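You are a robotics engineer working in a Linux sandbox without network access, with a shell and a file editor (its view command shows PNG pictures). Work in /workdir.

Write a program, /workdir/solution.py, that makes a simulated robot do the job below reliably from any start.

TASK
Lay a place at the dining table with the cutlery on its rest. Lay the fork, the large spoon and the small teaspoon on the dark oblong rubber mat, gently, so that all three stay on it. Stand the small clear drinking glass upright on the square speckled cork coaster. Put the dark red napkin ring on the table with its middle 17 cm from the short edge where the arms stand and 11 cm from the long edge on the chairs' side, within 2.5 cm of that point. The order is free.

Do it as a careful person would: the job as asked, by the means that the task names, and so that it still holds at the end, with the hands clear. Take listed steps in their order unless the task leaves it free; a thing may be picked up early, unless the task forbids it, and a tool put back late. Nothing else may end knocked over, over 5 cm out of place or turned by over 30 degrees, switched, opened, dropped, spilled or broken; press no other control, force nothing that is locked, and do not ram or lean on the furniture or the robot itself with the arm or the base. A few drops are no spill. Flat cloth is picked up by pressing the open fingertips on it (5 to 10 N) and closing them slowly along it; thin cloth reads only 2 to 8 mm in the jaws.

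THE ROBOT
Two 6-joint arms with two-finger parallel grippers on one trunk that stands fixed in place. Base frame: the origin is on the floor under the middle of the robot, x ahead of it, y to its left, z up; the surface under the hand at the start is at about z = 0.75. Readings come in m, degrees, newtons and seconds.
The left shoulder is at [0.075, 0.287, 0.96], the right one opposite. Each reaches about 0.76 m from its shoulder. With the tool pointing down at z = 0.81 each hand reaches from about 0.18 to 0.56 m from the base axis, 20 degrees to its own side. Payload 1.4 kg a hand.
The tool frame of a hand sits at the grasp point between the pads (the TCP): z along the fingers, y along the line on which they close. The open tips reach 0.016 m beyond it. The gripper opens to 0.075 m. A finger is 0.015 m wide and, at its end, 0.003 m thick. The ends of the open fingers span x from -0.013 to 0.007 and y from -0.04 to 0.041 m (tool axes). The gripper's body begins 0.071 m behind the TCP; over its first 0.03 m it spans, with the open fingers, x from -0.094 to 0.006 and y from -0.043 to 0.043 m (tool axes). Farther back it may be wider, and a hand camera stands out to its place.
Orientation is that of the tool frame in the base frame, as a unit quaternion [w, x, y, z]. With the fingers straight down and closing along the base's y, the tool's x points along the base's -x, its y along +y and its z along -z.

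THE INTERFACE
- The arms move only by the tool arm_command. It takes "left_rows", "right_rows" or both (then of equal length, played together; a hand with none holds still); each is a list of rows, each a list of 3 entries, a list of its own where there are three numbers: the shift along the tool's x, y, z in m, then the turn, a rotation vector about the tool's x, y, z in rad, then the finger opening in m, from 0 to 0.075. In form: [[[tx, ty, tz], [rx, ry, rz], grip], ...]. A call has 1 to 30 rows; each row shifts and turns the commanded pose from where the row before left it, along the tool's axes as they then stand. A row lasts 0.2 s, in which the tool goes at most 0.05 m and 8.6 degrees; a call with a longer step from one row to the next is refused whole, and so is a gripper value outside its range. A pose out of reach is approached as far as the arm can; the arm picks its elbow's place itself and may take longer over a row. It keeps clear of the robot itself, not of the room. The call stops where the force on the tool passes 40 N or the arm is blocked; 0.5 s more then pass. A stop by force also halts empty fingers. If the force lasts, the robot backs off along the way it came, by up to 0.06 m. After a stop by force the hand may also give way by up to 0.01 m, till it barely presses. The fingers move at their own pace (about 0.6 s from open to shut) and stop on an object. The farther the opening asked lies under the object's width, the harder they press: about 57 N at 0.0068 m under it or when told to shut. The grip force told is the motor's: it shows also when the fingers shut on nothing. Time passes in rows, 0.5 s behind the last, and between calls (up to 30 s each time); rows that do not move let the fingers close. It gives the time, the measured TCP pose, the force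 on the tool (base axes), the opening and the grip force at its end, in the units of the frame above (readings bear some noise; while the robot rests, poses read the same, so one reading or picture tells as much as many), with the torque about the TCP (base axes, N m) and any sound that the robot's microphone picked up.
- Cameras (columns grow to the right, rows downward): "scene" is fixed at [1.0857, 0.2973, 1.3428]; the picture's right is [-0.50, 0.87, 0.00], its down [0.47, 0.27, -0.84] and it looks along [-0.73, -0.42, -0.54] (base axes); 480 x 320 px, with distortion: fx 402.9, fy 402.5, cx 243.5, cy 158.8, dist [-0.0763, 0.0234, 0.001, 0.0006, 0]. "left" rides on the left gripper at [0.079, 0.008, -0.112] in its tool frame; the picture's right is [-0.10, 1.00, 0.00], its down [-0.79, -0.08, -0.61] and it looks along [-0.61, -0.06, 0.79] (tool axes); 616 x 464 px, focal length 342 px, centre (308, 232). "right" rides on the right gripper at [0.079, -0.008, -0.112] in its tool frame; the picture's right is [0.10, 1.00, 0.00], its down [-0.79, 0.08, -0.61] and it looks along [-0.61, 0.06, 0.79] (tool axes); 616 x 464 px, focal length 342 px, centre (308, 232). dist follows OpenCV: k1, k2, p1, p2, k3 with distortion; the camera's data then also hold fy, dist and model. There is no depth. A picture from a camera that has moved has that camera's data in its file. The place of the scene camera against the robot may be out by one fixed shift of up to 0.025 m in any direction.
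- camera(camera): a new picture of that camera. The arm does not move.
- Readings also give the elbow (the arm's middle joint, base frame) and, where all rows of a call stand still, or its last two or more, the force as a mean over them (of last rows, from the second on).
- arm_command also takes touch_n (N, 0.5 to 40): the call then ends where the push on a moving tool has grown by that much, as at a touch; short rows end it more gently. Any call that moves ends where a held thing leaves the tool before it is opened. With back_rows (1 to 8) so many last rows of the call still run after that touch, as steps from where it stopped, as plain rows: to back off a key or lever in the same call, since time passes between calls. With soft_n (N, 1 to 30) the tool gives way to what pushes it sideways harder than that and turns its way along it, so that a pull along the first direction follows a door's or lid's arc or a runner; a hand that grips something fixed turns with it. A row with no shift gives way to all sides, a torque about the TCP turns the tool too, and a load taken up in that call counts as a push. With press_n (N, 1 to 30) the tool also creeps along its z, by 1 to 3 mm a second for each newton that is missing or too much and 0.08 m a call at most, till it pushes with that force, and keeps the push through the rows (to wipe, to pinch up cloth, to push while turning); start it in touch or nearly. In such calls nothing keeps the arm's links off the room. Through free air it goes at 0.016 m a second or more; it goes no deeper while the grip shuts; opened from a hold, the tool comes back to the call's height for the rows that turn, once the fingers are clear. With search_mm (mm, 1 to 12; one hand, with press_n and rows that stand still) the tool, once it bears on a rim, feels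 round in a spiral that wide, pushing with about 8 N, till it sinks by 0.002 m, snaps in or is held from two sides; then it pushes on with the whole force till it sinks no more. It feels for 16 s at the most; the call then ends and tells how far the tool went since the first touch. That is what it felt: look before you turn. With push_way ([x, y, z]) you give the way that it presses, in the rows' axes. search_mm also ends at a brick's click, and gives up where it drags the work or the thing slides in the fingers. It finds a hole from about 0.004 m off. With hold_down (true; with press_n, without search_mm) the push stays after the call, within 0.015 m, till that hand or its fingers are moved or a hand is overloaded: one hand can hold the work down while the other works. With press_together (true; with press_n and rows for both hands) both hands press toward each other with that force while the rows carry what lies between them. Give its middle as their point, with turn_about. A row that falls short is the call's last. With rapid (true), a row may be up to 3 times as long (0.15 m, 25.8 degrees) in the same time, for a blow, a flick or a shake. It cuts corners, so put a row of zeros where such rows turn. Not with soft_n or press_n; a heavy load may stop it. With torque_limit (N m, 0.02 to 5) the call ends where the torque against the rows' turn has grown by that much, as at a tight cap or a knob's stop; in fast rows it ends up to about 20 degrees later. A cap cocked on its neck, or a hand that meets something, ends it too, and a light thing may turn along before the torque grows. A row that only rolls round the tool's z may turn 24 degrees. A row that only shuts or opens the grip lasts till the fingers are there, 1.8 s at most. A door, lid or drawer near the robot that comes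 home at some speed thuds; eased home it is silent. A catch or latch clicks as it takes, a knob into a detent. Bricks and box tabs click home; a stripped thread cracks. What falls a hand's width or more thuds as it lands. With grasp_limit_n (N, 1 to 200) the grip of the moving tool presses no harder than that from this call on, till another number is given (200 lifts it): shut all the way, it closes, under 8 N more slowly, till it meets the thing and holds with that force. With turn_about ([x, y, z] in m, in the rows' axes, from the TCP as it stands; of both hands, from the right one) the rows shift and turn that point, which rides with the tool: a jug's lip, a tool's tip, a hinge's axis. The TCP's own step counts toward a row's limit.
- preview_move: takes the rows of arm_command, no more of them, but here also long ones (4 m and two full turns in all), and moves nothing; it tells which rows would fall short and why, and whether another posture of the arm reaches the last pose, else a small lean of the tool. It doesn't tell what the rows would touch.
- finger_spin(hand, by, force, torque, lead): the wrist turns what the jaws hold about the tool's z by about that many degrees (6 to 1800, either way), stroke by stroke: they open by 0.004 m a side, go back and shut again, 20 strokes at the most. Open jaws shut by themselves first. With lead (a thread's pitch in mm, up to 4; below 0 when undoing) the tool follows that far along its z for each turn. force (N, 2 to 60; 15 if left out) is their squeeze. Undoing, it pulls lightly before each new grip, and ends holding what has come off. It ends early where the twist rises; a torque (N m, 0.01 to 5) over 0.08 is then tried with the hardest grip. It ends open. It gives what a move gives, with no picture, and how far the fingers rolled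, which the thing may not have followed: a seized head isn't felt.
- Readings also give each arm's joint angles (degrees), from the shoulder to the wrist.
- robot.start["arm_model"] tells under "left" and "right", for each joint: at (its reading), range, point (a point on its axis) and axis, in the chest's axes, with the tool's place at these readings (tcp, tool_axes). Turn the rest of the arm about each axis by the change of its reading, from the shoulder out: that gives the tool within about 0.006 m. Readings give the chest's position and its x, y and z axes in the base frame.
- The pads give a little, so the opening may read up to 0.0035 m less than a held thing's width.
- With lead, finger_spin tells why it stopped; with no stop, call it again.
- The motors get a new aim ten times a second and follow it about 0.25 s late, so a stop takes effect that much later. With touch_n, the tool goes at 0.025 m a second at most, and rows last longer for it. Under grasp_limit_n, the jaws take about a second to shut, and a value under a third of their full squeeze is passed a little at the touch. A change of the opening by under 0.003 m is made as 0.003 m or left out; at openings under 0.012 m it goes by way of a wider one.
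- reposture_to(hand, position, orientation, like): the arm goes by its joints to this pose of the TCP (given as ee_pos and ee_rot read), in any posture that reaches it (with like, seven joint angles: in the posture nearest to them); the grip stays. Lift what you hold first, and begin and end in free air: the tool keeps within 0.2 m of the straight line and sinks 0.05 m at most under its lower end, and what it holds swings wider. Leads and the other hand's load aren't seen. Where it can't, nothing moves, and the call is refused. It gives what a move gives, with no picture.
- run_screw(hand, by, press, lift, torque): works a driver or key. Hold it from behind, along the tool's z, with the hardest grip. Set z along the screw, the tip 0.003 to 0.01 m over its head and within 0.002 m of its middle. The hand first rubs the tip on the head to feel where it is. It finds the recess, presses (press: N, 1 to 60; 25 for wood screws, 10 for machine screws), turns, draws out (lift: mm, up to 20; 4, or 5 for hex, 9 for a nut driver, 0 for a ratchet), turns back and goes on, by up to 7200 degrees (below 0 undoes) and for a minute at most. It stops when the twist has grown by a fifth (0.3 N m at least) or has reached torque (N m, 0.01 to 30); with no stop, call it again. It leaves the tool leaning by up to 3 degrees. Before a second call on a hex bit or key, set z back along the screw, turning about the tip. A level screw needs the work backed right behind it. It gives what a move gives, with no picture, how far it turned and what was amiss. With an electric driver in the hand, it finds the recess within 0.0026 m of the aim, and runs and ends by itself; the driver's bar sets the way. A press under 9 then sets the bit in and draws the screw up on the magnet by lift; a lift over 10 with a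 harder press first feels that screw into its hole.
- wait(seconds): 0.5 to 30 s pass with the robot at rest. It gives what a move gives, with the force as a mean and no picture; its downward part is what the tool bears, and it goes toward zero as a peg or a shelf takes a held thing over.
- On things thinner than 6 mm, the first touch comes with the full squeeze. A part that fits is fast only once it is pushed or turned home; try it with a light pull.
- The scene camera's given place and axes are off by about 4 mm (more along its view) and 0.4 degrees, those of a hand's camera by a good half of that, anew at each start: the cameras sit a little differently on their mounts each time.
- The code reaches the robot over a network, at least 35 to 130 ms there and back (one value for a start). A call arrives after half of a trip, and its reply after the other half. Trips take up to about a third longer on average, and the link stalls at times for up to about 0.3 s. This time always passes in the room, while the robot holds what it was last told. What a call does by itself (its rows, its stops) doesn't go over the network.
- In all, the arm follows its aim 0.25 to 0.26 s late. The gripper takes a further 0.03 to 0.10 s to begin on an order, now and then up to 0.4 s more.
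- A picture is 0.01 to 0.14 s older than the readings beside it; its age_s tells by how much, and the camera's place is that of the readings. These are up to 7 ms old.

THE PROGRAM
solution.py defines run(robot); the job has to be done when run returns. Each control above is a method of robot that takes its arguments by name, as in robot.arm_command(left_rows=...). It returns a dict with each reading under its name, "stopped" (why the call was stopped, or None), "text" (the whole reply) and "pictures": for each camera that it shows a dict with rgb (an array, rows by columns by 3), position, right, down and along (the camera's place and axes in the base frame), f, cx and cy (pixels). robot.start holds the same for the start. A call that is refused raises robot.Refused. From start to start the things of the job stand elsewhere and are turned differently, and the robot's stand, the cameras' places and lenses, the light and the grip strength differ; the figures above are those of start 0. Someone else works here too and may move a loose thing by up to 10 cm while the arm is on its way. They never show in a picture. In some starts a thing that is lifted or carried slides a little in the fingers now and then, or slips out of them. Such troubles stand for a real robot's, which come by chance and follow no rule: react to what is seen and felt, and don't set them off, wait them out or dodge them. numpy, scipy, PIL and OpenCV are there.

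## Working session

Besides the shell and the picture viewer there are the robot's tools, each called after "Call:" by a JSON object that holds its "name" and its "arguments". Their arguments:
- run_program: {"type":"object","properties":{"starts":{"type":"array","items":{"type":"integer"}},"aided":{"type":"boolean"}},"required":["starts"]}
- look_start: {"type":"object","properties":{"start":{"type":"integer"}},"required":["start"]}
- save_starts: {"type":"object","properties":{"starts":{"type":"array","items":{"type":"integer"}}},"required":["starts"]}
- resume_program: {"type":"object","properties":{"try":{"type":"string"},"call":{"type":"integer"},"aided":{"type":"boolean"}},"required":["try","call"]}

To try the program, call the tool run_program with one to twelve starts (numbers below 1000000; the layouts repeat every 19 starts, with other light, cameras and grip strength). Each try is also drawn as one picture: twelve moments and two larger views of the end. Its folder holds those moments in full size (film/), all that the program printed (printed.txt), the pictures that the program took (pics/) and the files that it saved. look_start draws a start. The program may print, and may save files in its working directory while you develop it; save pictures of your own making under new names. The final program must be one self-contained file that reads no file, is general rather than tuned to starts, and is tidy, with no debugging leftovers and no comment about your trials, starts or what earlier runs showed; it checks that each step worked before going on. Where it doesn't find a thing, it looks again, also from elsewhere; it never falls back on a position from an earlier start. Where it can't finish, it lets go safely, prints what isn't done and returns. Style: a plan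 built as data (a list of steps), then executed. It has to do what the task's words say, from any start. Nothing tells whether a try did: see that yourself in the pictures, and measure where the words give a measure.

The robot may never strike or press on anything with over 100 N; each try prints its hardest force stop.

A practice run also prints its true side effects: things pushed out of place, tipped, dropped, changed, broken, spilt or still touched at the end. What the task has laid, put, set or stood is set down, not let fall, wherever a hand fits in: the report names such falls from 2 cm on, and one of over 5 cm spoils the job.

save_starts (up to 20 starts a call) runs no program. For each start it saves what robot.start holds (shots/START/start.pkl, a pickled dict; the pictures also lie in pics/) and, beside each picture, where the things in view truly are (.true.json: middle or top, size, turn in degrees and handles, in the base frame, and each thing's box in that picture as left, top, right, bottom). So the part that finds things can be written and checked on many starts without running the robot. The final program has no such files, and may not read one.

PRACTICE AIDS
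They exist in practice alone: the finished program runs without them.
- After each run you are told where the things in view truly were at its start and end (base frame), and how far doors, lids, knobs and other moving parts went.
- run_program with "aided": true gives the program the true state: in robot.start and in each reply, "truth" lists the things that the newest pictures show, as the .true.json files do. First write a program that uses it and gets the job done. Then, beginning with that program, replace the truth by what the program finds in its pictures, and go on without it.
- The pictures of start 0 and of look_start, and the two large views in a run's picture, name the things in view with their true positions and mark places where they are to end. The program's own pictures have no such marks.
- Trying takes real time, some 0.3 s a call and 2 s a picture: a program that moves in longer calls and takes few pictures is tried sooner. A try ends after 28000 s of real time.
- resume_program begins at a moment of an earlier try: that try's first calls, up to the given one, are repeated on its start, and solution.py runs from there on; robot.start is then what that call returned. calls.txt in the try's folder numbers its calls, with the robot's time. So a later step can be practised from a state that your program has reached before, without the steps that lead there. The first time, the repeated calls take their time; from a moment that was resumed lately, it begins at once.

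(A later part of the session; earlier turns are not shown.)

Call:
{"name": "run_program", "arguments": {"starts": [129,130,131,132,133,134,135,136,137]}}

```text
start 129: the program ran to its end; ended at 385 s after 299 calls; force stops 0; side effects: none; picture: runs/028_start129/film.png
truly, at the start (base frame, m): table fork middle [0.45, -0.12, 0.752], turned -180.0 degrees; drip mat middle [0.47, -0.02, 0.756], turned 90.0 degrees; table spoon middle [0.45, -0.18, 0.753], turned 180.0 degrees; teaspoon middle [0.5, 0.08, 0.752], turned 180.0 degrees; napkin ring middle [0.571, 0.19, 0.765], turned 53.0 degrees; left table setting top [0.62, -0.13, 0.75], turned 90.0 degrees; juice glass middle [0.696, 0.132, 0.793], turned 107.0 degrees; coaster middle [0.354, 0.129, 0.753], turned 141.0 degrees; vitamin tablet middle [0.35, 0.28, 0.757], turned 0.0 degrees; vitamin tablet middle [0.37, 0.28, 0.757], turned 0.0 degrees; vitamin dish middle [0.37, 0.28, 0.757], turned 0.0 degrees; vitamin tablet middle [0.39, 0.28, 0.757], turned 0.0 degrees; mon lid middle [0.44, 0.376, 0.772], turned to -0.0 degrees (shut 0.0, open 110.0); tue lid middle [0.47, 0.376, 0.772], turned to -0.0 degrees (shut 0.0, open 110.0); wed lid middle [0.5, 0.376, 0.772], turned to -0.0 degrees (shut 0.0, open 110.0); thu lid middle [0.53, 0.376, 0.772], turned to -0.0 degrees (shut 0.0, open 110.0)
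truly, at the end (base frame, m): table fork middle [0.47, 0.01, 0.764], turned 180.0 degrees; drip mat middle [0.47, -0.02, 0.756], turned 90.0 degrees; table spoon middle [0.463, -0.048, 0.765], turned -180.0 degrees; teaspoon middle [0.504, -0.019, 0.764], turned 180.0 degrees; napkin ring middle [0.465, -0.198, 0.765], turned 2.0 degrees; left table setting top [0.62, -0.13, 0.75], turned 90.0 degrees; juice glass middle [0.356, 0.125, 0.799], turned 67.0 degrees; coaster middle [0.354, 0.129, 0.753], turned 141.0 degrees; vitamin tablet middle [0.35, 0.28, 0.757], turned 0.0 degrees; vitamin tablet middle [0.37, 0.28, 0.757], turned 0.0 degrees; vitamin dish middle [0.37, 0.28, 0.757], turned 0.0 degrees; vitamin tablet middle [0.39, 0.28, 0.757], turned 0.0 degrees; mon lid middle [0.44, 0.376, 0.772], turned to -0.0 degrees (shut 0.0, open 110.0); tue lid middle [0.47, 0.376, 0.772], turned to -0.0 degrees (shut 0.0, open 110.0); wed lid middle [0.5, 0.376, 0.772], turned to -0.0 degrees (shut 0.0, open 110.0); thu lid middle [0.53, 0.376, 0.772], turned to -0.0 degrees (shut 0.0, open 110.0)
truly, parts that move: mon lid turns from 0 (shut) to 110 (open) degrees: -0 at the start, -0 to -0 on the way, -0 at the end; tue lid turns from 0 (shut) to 110 (open) degrees: -0 at the start, -0 to -0 on the way, -0 at the end; wed lid turns from 0 (shut) to 110 (open) degrees: -0 at the start, -0 to -0 on the way, -0 at the end; thu lid turns from 0 (shut) to 110 (open) degrees: -0 at the start, -0 to -0 on the way, -0 at the end; fri lid turns from 0 (shut) to 110 (open) degrees: -0 at the start, -0 to -0 on the way, -0 at the end; sat lid turns from 0 (shut) to 110 (open) degrees: -0 at the start, -0 to -0 on the way, -0 at the end; sun lid turns from 0 (shut) to 110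 (open) degrees: -0 at the start, -0 to -0 on the way, -0 at the end

start 130: the program ran to its end; ended at 373 s after 285 calls; force stops 0; side effects: none; picture: runs/028_start130/film.png
truly, at the start (base frame, m): table fork middle [0.4, -0.12, 0.752], turned -180.0 degrees; drip mat middle [0.42, -0.02, 0.756], turned 90.0 degrees; table spoon middle [0.4, -0.18, 0.753], turned 180.0 degrees; teaspoon middle [0.45, 0.08, 0.752], turned 180.0 degrees; napkin ring middle [0.457, 0.202, 0.765], turned 118.0 degrees; left table setting top [0.57, -0.13, 0.75], turned 90.0 degrees; juice glass middle [0.699, 0.129, 0.793], turned 140.0 degrees; coaster middle [0.304, 0.171, 0.753], turned 77.0 degrees; vitamin tablet middle [0.3, 0.28, 0.757], turned 0.0 degrees; vitamin tablet middle [0.32, 0.28, 0.757], turned 0.0 degrees; vitamin dish middle [0.32, 0.28, 0.757], turned 0.0 degrees; vitamin tablet middle [0.34, 0.28, 0.757], turned 0.0 degrees; mon lid middle [0.39, 0.376, 0.772], turned to -0.0 degrees (shut 0.0, open 110.0); tue lid middle [0.42, 0.376, 0.772], turned to -0.0 degrees (shut 0.0, open 110.0); wed lid middle [0.45, 0.376, 0.772], turned to -0.0 degrees (shut 0.0, open 110.0); thu lid middle [0.48, 0.376, 0.772], turned to -0.0 degrees (shut 0.0, open 110.0)
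truly, at the end (base frame, m): table fork middle [0.42, 0.014, 0.764], turned -180.0 degrees; drip mat middle [0.42, -0.02, 0.756], turned 90.0 degrees; table spoon middle [0.412, -0.046, 0.765], turned -179.0 degrees; teaspoon middle [0.449, -0.016, 0.764], turned 180.0 degrees; napkin ring middle [0.414, -0.194, 0.765], turned 115.0 degrees; left table setting top [0.57, -0.13, 0.75], turned 90.0 degrees; juice glass middle [0.306, 0.171, 0.799], turned 60.0 degrees; coaster middle [0.305, 0.171, 0.753], turned 77.0 degrees; vitamin tablet middle [0.3, 0.28, 0.757], turned 0.0 degrees; vitamin tablet middle [0.32, 0.28, 0.757], turned 0.0 degrees; vitamin dish middle [0.32, 0.28, 0.757], turned 0.0 degrees; vitamin tablet middle [0.34, 0.28, 0.757], turned 0.0 degrees; mon lid middle [0.39, 0.376, 0.772], turned to -0.0 degrees (shut 0.0, open 110.0); tue lid middle [0.42, 0.376, 0.772], turned to -0.0 degrees (shut 0.0, open 110.0); wed lid middle [0.45, 0.376, 0.772], turned to -0.0 degrees (shut 0.0, open 110.0); thu lid middle [0.48, 0.376, 0.772], turned to -0.0 degrees (shut 0.0, open 110.0)
truly, parts that move: mon lid turns from 0 (shut) to 110 (open) degrees: -0 at the start, -0 to -0 on the way, -0 at the end; tue lid turns from 0 (shut) to 110 (open) degrees: -0 at the start, -0 to -0 on the way, -0 at the end; wed lid turns from 0 (shut) to 110 (open) degrees: -0 at the start, -0 to -0 on the way, -0 at the end; thu lid turns from 0 (shut) to 110 (open) degrees: -0 at the start, -0 to -0 on the way, -0 at the end; fri lid turns from 0 (shut) to 110 (open) degrees: -0 at the start, -0 to -0 on the way, -0 at the end; sat lid turns from 0 (shut) to 110 (open) degrees: -0 at the start, -0 to -0 on the way, -0 at the end; sun lid turns from 0 (shut) to 110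 (open) degrees: -0 at the start, -0 to -0 on the way, -0 at the end
Trying again: the ring has been moved.
Looking round again: the coaster is not to be seen where it was.

start 131: the program ran to its end; ended at 344 s after 277 calls; force stops 0; side effects: none; picture: runs/028_start131/film.png
truly, at the start (base frame, m): table fork middle [0.4, -0.07, 0.752], turned -180.0 degrees; drip mat middle [0.42, 0.03, 0.756], turned 90.0 degrees; table spoon middle [0.4, -0.13, 0.753], turned -180.0 degrees; teaspoon middle [0.5, 0.203, 0.752], turned -36.0 degrees; napkin ring middle [0.361, 0.262, 0.765], turned 97.0 degrees; left table setting top [0.57, -0.08, 0.75], turned 90.0 degrees; juice glass middle [0.697, 0.176, 0.793], turned 84.0 degrees; coaster middle [0.282, 0.164, 0.753], turned 97.0 degrees; vitamin tablet middle [0.32, 0.33, 0.757], turned 0.0 degrees; vitamin tablet middle [0.3, 0.33, 0.757], turned 0.0 degrees; vitamin tablet middle [0.34, 0.33, 0.757], turned 0.0 degrees; vitamin dish middle [0.32, 0.33, 0.757], turned 0.0 degrees; mon lid middle [0.39, 0.427, 0.772], turned to -0.0 degrees (shut 0.0, open 110.0); tue lid middle [0.42, 0.427, 0.772], turned to -0.0 degrees (shut 0.0, open 110.0); wed lid middle [0.45, 0.427, 0.772], turned to -0.0 degrees (shut 0.0, open 110.0); thu lid middle [0.48, 0.427, 0.772], turned to -0.0 degrees (shut 0.0, open 110.0)
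truly, at the end (base frame, m): table fork middle [0.419, 0.063, 0.764], turned 180.0 degrees; drip mat middle [0.42, 0.03, 0.756], turned 90.0 degrees; table spoon middle [0.412, 0.005, 0.765], turned -180.0 degrees; teaspoon middle [0.433, 0.037, 0.764], turned 0.0 degrees; napkin ring middle [0.428, -0.149, 0.765], turned 97.0 degrees; left table setting top [0.57, -0.08, 0.75], turned 90.0 degrees; juice glass middle [0.286, 0.166, 0.799], turned 25.0 degrees; coaster middle [0.282, 0.164, 0.753], turned 97.0 degrees; vitamin tablet middle [0.3, 0.33, 0.757], turned 0.0 degrees; vitamin tablet middle [0.32, 0.33, 0.757], turned 0.0 degrees; vitamin dish middle [0.32, 0.33, 0.757], turned 0.0 degrees; vitamin tablet middle [0.34, 0.33, 0.757], turned 0.0 degrees; mon lid middle [0.39, 0.427, 0.772], turned to -0.0 degrees (shut 0.0, open 110.0); tue lid middle [0.42, 0.427, 0.772], turned to -0.0 degrees (shut 0.0, open 110.0); wed lid middle [0.45, 0.427, 0.772], turned to -0.0 degrees (shut 0.0, open 110.0); thu lid middle [0.48, 0.427, 0.772], turned to -0.0 degrees (shut 0.0, open 110.0)
truly, parts that move: mon lid turns from 0 (shut) to 110 (open) degrees: -0 at the start, -0 to -0 on the way, -0 at the end; tue lid turns from 0 (shut) to 110 (open) degrees: -0 at the start, -0 to -0 on the way, -0 at the end; wed lid turns from 0 (shut) to 110 (open) degrees: -0 at the start, -0 to -0 on the way, -0 at the end; thu lid turns from 0 (shut) to 110 (open) degrees: -0 at the start, -0 to -0 on the way, -0 at the end; fri lid turns from 0 (shut) to 110 (open) degrees: -0 at the start, -0 to -0 on the way, -0 at the end; sat lid turns from 0 (shut) to 110 (open) degrees: -0 at the start, -0 to -0 on the way, -0 at the end; sun lid turns from 0 (shut) to 110 (open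) degrees: -0 at the start, -0 to -0 on the way, -0 at the end
Trying again: the fork has been moved.

start 132: the program ran to its end; ended at 349 s after 263 calls; force stops 0; side effects: none; picture: runs/028_start132/film.png
truly, at the start (base frame, m): table fork middle [0.4, -0.12, 0.752], turned -180.0 degrees; drip mat middle [0.42, -0.02, 0.756], turned 90.0 degrees; table spoon middle [0.4, -0.18, 0.753], turned -180.0 degrees; teaspoon middle [0.45, 0.08, 0.752], turned -180.0 degrees; napkin ring middle [0.4, 0.285, 0.765], turned 8.0 degrees; left table setting top [0.57, -0.13, 0.75], turned 90.0 degrees; juice glass middle [0.578, 0.13, 0.793], turned -161.0 degrees; coaster middle [0.314, 0.169, 0.753], turned 116.0 degrees; vitamin tablet middle [0.3, 0.28, 0.757], turned 0.0 degrees; vitamin tablet middle [0.32, 0.28, 0.757], turned 0.0 degrees; vitamin dish middle [0.32, 0.28, 0.757], turned 0.0 degrees; vitamin tablet middle [0.34, 0.28, 0.757], turned 0.0 degrees; mon lid middle [0.39, 0.377, 0.772], turned to -0.0 degrees (shut 0.0, open 110.0); tue lid middle [0.42, 0.377, 0.772], turned to -0.0 degrees (shut 0.0, open 110.0); wed lid middle [0.45, 0.377, 0.772], turned to -0.0 degrees (shut 0.0, open 110.0); thu lid middle [0.48, 0.377, 0.772], turned to -0.0 degrees (shut 0.0, open 110.0)
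truly, at the end (base frame, m): table fork middle [0.417, 0.015, 0.764], turned -179.0 degrees; drip mat middle [0.42, -0.02, 0.756], turned 90.0 degrees; table spoon middle [0.412, -0.043, 0.765], turned -180.0 degrees; teaspoon middle [0.441, -0.014, 0.764], turned 180.0 degrees; napkin ring middle [0.424, -0.195, 0.765], turned -32.0 degrees; left table setting top [0.57, -0.13, 0.75], turned 90.0 degrees; juice glass middle [0.314, 0.171, 0.799], turned -161.0 degrees; coaster middle [0.314, 0.169, 0.753], turned 116.0 degrees; vitamin tablet middle [0.3, 0.28, 0.757], turned 0.0 degrees; vitamin tablet middle [0.32, 0.28, 0.757], turned 0.0 degrees; vitamin dish middle [0.32, 0.28, 0.757], turned 0.0 degrees; vitamin tablet middle [0.34, 0.28, 0.757], turned 0.0 degrees; mon lid middle [0.39, 0.377, 0.772], turned to -0.0 degrees (shut 0.0, open 110.0); tue lid middle [0.42, 0.377, 0.772], turned to -0.0 degrees (shut 0.0, open 110.0); wed lid middle [0.45, 0.377, 0.772], turned to -0.0 degrees (shut 0.0, open 110.0); thu lid middle [0.48, 0.377, 0.772], turned to -0.0 degrees (shut 0.0, open 110.0)
truly, parts that move: mon lid turns from 0 (shut) to 110 (open) degrees: -0 at the start, -0 to -0 on the way, -0 at the end; tue lid turns from 0 (shut) to 110 (open) degrees: -0 at the start, -0 to -0 on the way, -0 at the end; wed lid turns from 0 (shut) to 110 (open) degrees: -0 at the start, -0 to -0 on the way, -0 at the end; thu lid turns from 0 (shut) to 110 (open) degrees: -0 at the start, -0 to -0 on the way, -0 at the end; fri lid turns from 0 (shut) to 110 (open) degrees: -0 at the start, -0 to -0 on the way, -0 at the end; sat lid turns from 0 (shut) to 110 (open) degrees: -0 at the start, -0 to -0 on the way, -0 at the end; sun lid turns from 0 (shut)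 to 110 (open) degrees: -0 at the start, -0 to -0 on the way, -0 at the end

start 133: the program ran to its end; ended at 346 s after 272 calls; force stops 0; side effects: none; picture: runs/028_start133/film.png
truly, at the start (base frame, m): table fork middle [0.4, -0.12, 0.752], turned -180.0 degrees; drip mat middle [0.42, -0.02, 0.756], turned 90.0 degrees; table spoon middle [0.4, -0.18, 0.753], turned -180.0 degrees; teaspoon middle [0.45, 0.08, 0.752], turned -180.0 degrees; napkin ring middle [0.412, 0.16, 0.765], turned 121.0 degrees; left table setting top [0.57, -0.13, 0.75], turned 90.0 degrees; juice glass middle [0.673, 0.066, 0.793], turned -29.0 degrees; coaster middle [0.305, 0.144, 0.753], turned 134.0 degrees; vitamin tablet middle [0.32, 0.28, 0.757], turned 0.0 degrees; vitamin tablet middle [0.3, 0.28, 0.757], turned 0.0 degrees; vitamin tablet middle [0.34, 0.28, 0.757], turned 0.0 degrees; vitamin dish middle [0.32, 0.28, 0.757], turned 0.0 degrees; mon lid middle [0.39, 0.377, 0.772], turned to -0.0 degrees (shut 0.0, open 110.0); tue lid middle [0.42, 0.377, 0.772], turned to -0.0 degrees (shut 0.0, open 110.0); wed lid middle [0.45, 0.377, 0.772], turned to -0.0 degrees (shut 0.0, open 110.0); salt shaker middle [0.6, 0.25, 0.792], turned 0.0 degrees
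truly, at the end (base frame, m): table fork middle [0.419, 0.016, 0.764], turned -180.0 degrees; drip mat middle [0.42, -0.02, 0.756], turned 90.0 degrees; table spoon middle [0.412, -0.043, 0.765], turned -180.0 degrees; teaspoon middle [0.444, -0.016, 0.764], turned -180.0 degrees; napkin ring middle [0.417, -0.193, 0.765], turned 122.0 degrees; left table setting top [0.57, -0.13, 0.75], turned 90.0 degrees; juice glass middle [0.302, 0.147, 0.799], turned -77.0 degrees; coaster middle [0.305, 0.144, 0.753], turned 134.0 degrees; vitamin tablet middle [0.3, 0.28, 0.757], turned 0.0 degrees; vitamin tablet middle [0.32, 0.28, 0.757], turned 0.0 degrees; vitamin dish middle [0.32, 0.28, 0.757], turned 0.0 degrees; vitamin tablet middle [0.34, 0.28, 0.757], turned 0.0 degrees; mon lid middle [0.39, 0.377, 0.772], turned to -0.0 degrees (shut 0.0, open 110.0); tue lid middle [0.42, 0.377, 0.772], turned to -0.0 degrees (shut 0.0, open 110.0); wed lid middle [0.45, 0.377, 0.772], turned to -0.0 degrees (shut 0.0, open 110.0); thu lid middle [0.48, 0.377, 0.772], turned to -0.0 degrees (shut 0.0, open 110.0)
truly, parts that move: mon lid turns from 0 (shut) to 110 (open) degrees: -0 at the start, -0 to -0 on the way, -0 at the end; tue lid turns from 0 (shut) to 110 (open) degrees: -0 at the start, -0 to -0 on the way, -0 at the end; wed lid turns from 0 (shut) to 110 (open) degrees: -0 at the start, -0 to -0 on the way, -0 at the end; thu lid turns from 0 (shut) to 110 (open) degrees: -0 at the start, -0 to -0 on the way, -0 at the end; fri lid turns from 0 (shut) to 110 (open) degrees: -0 at the start, -0 to -0 on the way, -0 at the end; sat lid turns from 0 (shut) to 110 (open) degrees: -0 at the start, -0 to -0 on the way, -0 at the end; sun lid turns from 0 (shut)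 to 110 (open) degrees: -0 at the start, -0 to -0 on the way, -0 at the end

start 134: the program ran to its end; ended at 334 s after 267 calls; force stops 0; side effects: none; picture: runs/028_start134/film.png
truly, at the start (base frame, m): table fork middle [0.4, -0.17, 0.752], turned -180.0 degrees; drip mat middle [0.42, -0.07, 0.756], turned 90.0 degrees; table spoon middle [0.4, -0.23, 0.753], turned 180.0 degrees; teaspoon middle [0.45, 0.03, 0.752], turned 180.0 degrees; napkin ring middle [0.484, 0.092, 0.765], turned -160.0 degrees; left table setting top [0.57, -0.18, 0.75], turned 90.0 degrees; juice glass middle [0.604, 0.08, 0.793], turned -174.0 degrees; coaster middle [0.388, 0.138, 0.753], turned 3.0 degrees; vitamin tablet middle [0.32, 0.23, 0.757], turned 0.0 degrees; vitamin tablet middle [0.3, 0.23, 0.757], turned 0.0 degrees; vitamin tablet middle [0.34, 0.23, 0.757], turned 0.0 degrees; vitamin dish middle [0.32, 0.23, 0.757], turned 0.0 degrees; mon lid middle [0.39, 0.326, 0.772], turned to -0.0 degrees (shut 0.0, open 110.0); tue lid middle [0.42, 0.326, 0.772], turned to -0.0 degrees (shut 0.0, open 110.0); wed lid middle [0.45, 0.326, 0.772], turned to -0.0 degrees (shut 0.0, open 110.0); thu lid middle [0.48, 0.326, 0.772], turned to -0.0 degrees (shut 0.0, open 110.0)
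truly, at the end (base frame, m): table fork middle [0.418, -0.037, 0.764], turned -180.0 degrees; drip mat middle [0.42, -0.07, 0.756], turned 90.0 degrees; table spoon middle [0.414, -0.094, 0.765], turned -180.0 degrees; teaspoon middle [0.437, -0.065, 0.764], turned -180.0 degrees; napkin ring middle [0.422, -0.242, 0.765], turned -160.0 degrees; left table setting top [0.57, -0.18, 0.75], turned 90.0 degrees; juice glass middle [0.394, 0.137, 0.799], turned -174.0 degrees; coaster middle [0.388, 0.138, 0.753], turned 3.0 degrees; vitamin tablet middle [0.3, 0.23, 0.757], turned 0.0 degrees; vitamin tablet middle [0.32, 0.23, 0.757], turned 0.0 degrees; vitamin dish middle [0.32, 0.23, 0.757], turned 0.0 degrees; mon lid middle [0.39, 0.326, 0.772], turned to -0.0 degrees (shut 0.0, open 110.0); vitamin tablet middle [0.34, 0.23, 0.757], turned 0.0 degrees; tue lid middle [0.42, 0.326, 0.772], turned to -0.0 degrees (shut 0.0, open 110.0); wed lid middle [0.45, 0.326, 0.772], turned to -0.0 degrees (shut 0.0, open 110.0); thu lid middle [0.48, 0.326, 0.772], turned to -0.0 degrees (shut 0.0, open 110.0)
truly, parts that move: mon lid turns from 0 (shut) to 110 (open) degrees: -0 at the start, -0 to -0 on the way, -0 at the end; tue lid turns from 0 (shut) to 110 (open) degrees: -0 at the start, -0 to -0 on the way, -0 at the end; wed lid turns from 0 (shut) to 110 (open) degrees: -0 at the start, -0 to -0 on the way, -0 at the end; thu lid turns from 0 (shut) to 110 (open) degrees: -0 at the start, -0 to -0 on the way, -0 at the end; fri lid turns from 0 (shut) to 110 (open) degrees: -0 at the start, -0 to -0 on the way, -0 at the end; sat lid turns from 0 (shut) to 110 (open) degrees: -0 at the start, -0 to -0 on the way, -0 at the end; sun lid turns from 0 (shut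) to 110 (open) degrees: -0 at the start, -0 to -0 on the way, -0 at the end

start 135: the program ran to its end; ended at 337 s after 265 calls; force stops 0; side effects: none; picture: runs/028_start135/film.png
truly, at the start (base frame, m): table fork middle [0.4, -0.07, 0.752], turned -180.0 degrees; drip mat middle [0.42, 0.03, 0.756], turned 90.0 degrees; table spoon middle [0.4, -0.13, 0.753], turned -180.0 degrees; teaspoon middle [0.45, 0.13, 0.752], turned -180.0 degrees; napkin ring middle [0.468, 0.284, 0.765], turned -155.0 degrees; left table setting top [0.57, -0.08, 0.75], turned 90.0 degrees; juice glass middle [0.644, 0.054, 0.793], turned 47.0 degrees; coaster middle [0.298, 0.152, 0.753], turned -7.0 degrees; vitamin tablet middle [0.3, 0.33, 0.757], turned 0.0 degrees; vitamin tablet middle [0.32, 0.33, 0.757], turned 0.0 degrees; vitamin dish middle [0.32, 0.33, 0.757], turned 0.0 degrees; vitamin tablet middle [0.34, 0.33, 0.757], turned 0.0 degrees; mon lid middle [0.39, 0.427, 0.772], turned to -0.0 degrees (shut 0.0, open 110.0); tue lid middle [0.42, 0.427, 0.772], turned to -0.0 degrees (shut 0.0, open 110.0); wed lid middle [0.45, 0.427, 0.772], turned to -0.0 degrees (shut 0.0, open 110.0); thu lid middle [0.48, 0.427, 0.772], turned to -0.0 degrees (shut 0.0, open 110.0)
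truly, at the end (base frame, m): table fork middle [0.427, 0.06, 0.764], turned 179.0 degrees; drip mat middle [0.42, 0.03, 0.756], turned 90.0 degrees; table spoon middle [0.413, 0.005, 0.765], turned -180.0 degrees; teaspoon middle [0.441, 0.032, 0.764], turned 180.0 degrees; napkin ring middle [0.42, -0.149, 0.765], turned -163.0 degrees; left table setting top [0.57, -0.08, 0.75], turned 90.0 degrees; juice glass middle [0.3, 0.153, 0.799], turned 11.0 degrees; coaster middle [0.298, 0.152, 0.753], turned -7.0 degrees; vitamin tablet middle [0.3, 0.33, 0.757], turned 0.0 degrees; vitamin tablet middle [0.32, 0.33, 0.757], turned 0.0 degrees; vitamin dish middle [0.32, 0.33, 0.757], turned 0.0 degrees; vitamin tablet middle [0.34, 0.33, 0.757], turned 0.0 degrees; mon lid middle [0.39, 0.427, 0.772], turned to -0.0 degrees (shut 0.0, open 110.0); tue lid middle [0.42, 0.427, 0.772], turned to -0.0 degrees (shut 0.0, open 110.0); wed lid middle [0.45, 0.427, 0.772], turned to -0.0 degrees (shut 0.0, open 110.0); thu lid middle [0.48, 0.427, 0.772], turned to -0.0 degrees (shut 0.0, open 110.0)
truly, parts that move: mon lid turns from 0 (shut) to 110 (open) degrees: -0 at the start, -0 to -0 on the way, -0 at the end; tue lid turns from 0 (shut) to 110 (open) degrees: -0 at the start, -0 to -0 on the way, -0 at the end; wed lid turns from 0 (shut) to 110 (open) degrees: -0 at the start, -0 to -0 on the way, -0 at the end; thu lid turns from 0 (shut) to 110 (open) degrees: -0 at the start, -0 to -0 on the way, -0 at the end; fri lid turns from 0 (shut) to 110 (open) degrees: -0 at the start, -0 to -0 on the way, -0 at the end; sat lid turns from 0 (shut) to 110 (open) degrees: -0 at the start, -0 to -0 on the way, -0 at the end; sun lid turns from 0 (shut) to 110 (open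) degrees: -0 at the start, -0 to -0 on the way, -0 at the end

start 136: the program ran to its end; ended at 383 s after 304 calls; force stops 0; side effects: none; picture: runs/028_start136/film.png
truly, at the start (base frame, m): table fork middle [0.4, -0.12, 0.752], turned -180.0 degrees; drip mat middle [0.42, -0.02, 0.756], turned 90.0 degrees; table spoon middle [0.4, -0.18, 0.753], turned -180.0 degrees; teaspoon middle [0.45, 0.08, 0.752], turned -180.0 degrees; napkin ring middle [0.575, 0.178, 0.765], turned 79.0 degrees; left table setting top [0.57, -0.13, 0.75], turned 90.0 degrees; juice glass middle [0.603, 0.053, 0.793], turned -46.0 degrees; coaster middle [0.308, 0.139, 0.753], turned 6.0 degrees; vitamin tablet middle [0.34, 0.28, 0.757], turned 0.0 degrees; vitamin tablet middle [0.32, 0.28, 0.757], turned 0.0 degrees; vitamin dish middle [0.32, 0.28, 0.757], turned 0.0 degrees; mon lid middle [0.39, 0.377, 0.772], turned to -0.0 degrees (shut 0.0, open 110.0); tue lid middle [0.42, 0.377, 0.772], turned to -0.0 degrees (shut 0.0, open 110.0); wed lid middle [0.45, 0.377, 0.772], turned to -0.0 degrees (shut 0.0, open 110.0); salt shaker middle [0.6, 0.25, 0.792], turned 0.0 degrees; thu lid middle [0.48, 0.377, 0.772], turned to -0.0 degrees (shut 0.0, open 110.0)
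truly, at the end (base frame, m): table fork middle [0.42, 0.011, 0.764], turned 180.0 degrees; drip mat middle [0.42, -0.02, 0.756], turned 90.0 degrees; table spoon middle [0.415, -0.047, 0.765], turned -180.0 degrees; teaspoon middle [0.449, -0.018, 0.764], turned -180.0 degrees; napkin ring middle [0.417, -0.195, 0.765], turned -68.0 degrees; left table setting top [0.57, -0.13, 0.75], turned 90.0 degrees; juice glass middle [0.307, 0.152, 0.799], turned -15.0 degrees; coaster middle [0.308, 0.139, 0.753], turned 6.0 degrees; vitamin tablet middle [0.3, 0.28, 0.757], turned 0.0 degrees; vitamin tablet middle [0.32, 0.28, 0.757], turned 0.0 degrees; vitamin dish middle [0.32, 0.28, 0.757], turned 0.0 degrees; vitamin tablet middle [0.34, 0.28, 0.757], turned 0.0 degrees; mon lid middle [0.39, 0.377, 0.772], turned to -0.0 degrees (shut 0.0, open 110.0); tue lid middle [0.42, 0.377, 0.772], turned to -0.0 degrees (shut 0.0, open 110.0); wed lid middle [0.45, 0.377, 0.772], turned to -0.0 degrees (shut 0.0, open 110.0); thu lid middle [0.48, 0.377, 0.772], turned to -0.0 degrees (shut 0.0, open 110.0)
truly, parts that move: mon lid turns from 0 (shut) to 110 (open) degrees: -0 at the start, -0 to -0 on the way, -0 at the end; tue lid turns from 0 (shut) to 110 (open) degrees: -0 at the start, -0 to -0 on the way, -0 at the end; wed lid turns from 0 (shut) to 110 (open) degrees: -0 at the start, -0 to -0 on the way, -0 at the end; thu lid turns from 0 (shut) to 110 (open) degrees: -0 at the start, -0 to -0 on the way, -0 at the end; fri lid turns from 0 (shut) to 110 (open) degrees: -0 at the start, -0 to -0 on the way, -0 at the end; sat lid turns from 0 (shut) to 110 (open) degrees: -0 at the start, -0 to -0 on the way, -0 at the end; sun lid turns from 0 (shut) to 110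 (open) degrees: -0 at the start, -0 to -0 on the way, -0 at the end
Trying again: the glass has been moved.

start 137: the program ran to its end; ended at 331 s after 269 calls; force stops 0; side effects: none; picture: runs/028_start137/film.png
truly, at the start (base frame, m): table fork middle [0.4, -0.12, 0.752], turned -180.0 degrees; drip mat middle [0.42, -0.02, 0.756], turned 90.0 degrees; table spoon middle [0.4, -0.18, 0.753], turned -180.0 degrees; teaspoon middle [0.45, 0.08, 0.752], turned -180.0 degrees; napkin ring middle [0.52, 0.217, 0.765], turned 41.0 degrees; left table setting top [0.57, -0.13, 0.75], turned 90.0 degrees; juice glass middle [0.598, 0.028, 0.793], turned 119.0 degrees; coaster middle [0.352, 0.16, 0.753], turned -96.0 degrees; vitamin tablet middle [0.34, 0.28, 0.757], turned 0.0 degrees; vitamin tablet middle [0.32, 0.28, 0.757], turned 0.0 degrees; vitamin dish middle [0.32, 0.28, 0.757], turned 0.0 degrees; mon lid middle [0.39, 0.377, 0.772], turned to -0.0 degrees (shut 0.0, open 110.0); tue lid middle [0.42, 0.377, 0.772], turned to -0.0 degrees (shut 0.0, open 110.0); wed lid middle [0.45, 0.377, 0.772], turned to -0.0 degrees (shut 0.0, open 110.0); thu lid middle [0.48, 0.377, 0.772], turned to -0.0 degrees (shut 0.0, open 110.0); salt shaker middle [0.6, 0.25, 0.792], turned 0.0 degrees
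truly, at the end (base frame, m): table fork middle [0.419, 0.013, 0.764], turned -180.0 degrees; drip mat middle [0.42, -0.02, 0.756], turned 90.0 degrees; table spoon middle [0.414, -0.046, 0.765], turned 180.0 degrees; teaspoon middle [0.447, -0.018, 0.764], turned 180.0 degrees; napkin ring middle [0.42, -0.199, 0.765], turned -1.0 degrees; left table setting top [0.57, -0.13, 0.75], turned 90.0 degrees; juice glass middle [0.349, 0.161, 0.799], turned 120.0 degrees; coaster middle [0.352, 0.16, 0.753], turned -96.0 degrees; vitamin tablet middle [0.3, 0.28, 0.757], turned 0.0 degrees; vitamin tablet middle [0.32, 0.28, 0.757], turned 0.0 degrees; vitamin dish middle [0.32, 0.28, 0.757], turned 0.0 degrees; vitamin tablet middle [0.34, 0.28, 0.757], turned 0.0 degrees; mon lid middle [0.39, 0.377, 0.772], turned to -0.0 degrees (shut 0.0, open 110.0); tue lid middle [0.42, 0.377, 0.772], turned to -0.0 degrees (shut 0.0, open 110.0); wed lid middle [0.45, 0.377, 0.772], turned to -0.0 degrees (shut 0.0, open 110.0); thu lid middle [0.48, 0.377, 0.772], turned to -0.0 degrees (shut 0.0, open 110.0)
truly, parts that move: mon lid turns from 0 (shut) to 110 (open) degrees: -0 at the start, -0 to -0 on the way, -0 at the end; tue lid turns from 0 (shut) to 110 (open) degrees: -0 at the start, -0 to -0 on the way, -0 at the end; wed lid turns from 0 (shut) to 110 (open) degrees: -0 at the start, -0 to -0 on the way, -0 at the end; thu lid turns from 0 (shut) to 110 (open) degrees: -0 at the start, -0 to -0 on the way, -0 at the end; fri lid turns from 0 (shut) to 110 (open) degrees: -0 at the start, -0 to -0 on the way, -0 at the end; sat lid turns from 0 (shut) to 110 (open) degrees: -0 at the start, -0 to -0 on the way, -0 at the end; sun lid turns from 0 (shut) to 110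 (open) degrees: -0 at the start, -0 to -0 on the way, -0 at the end
```

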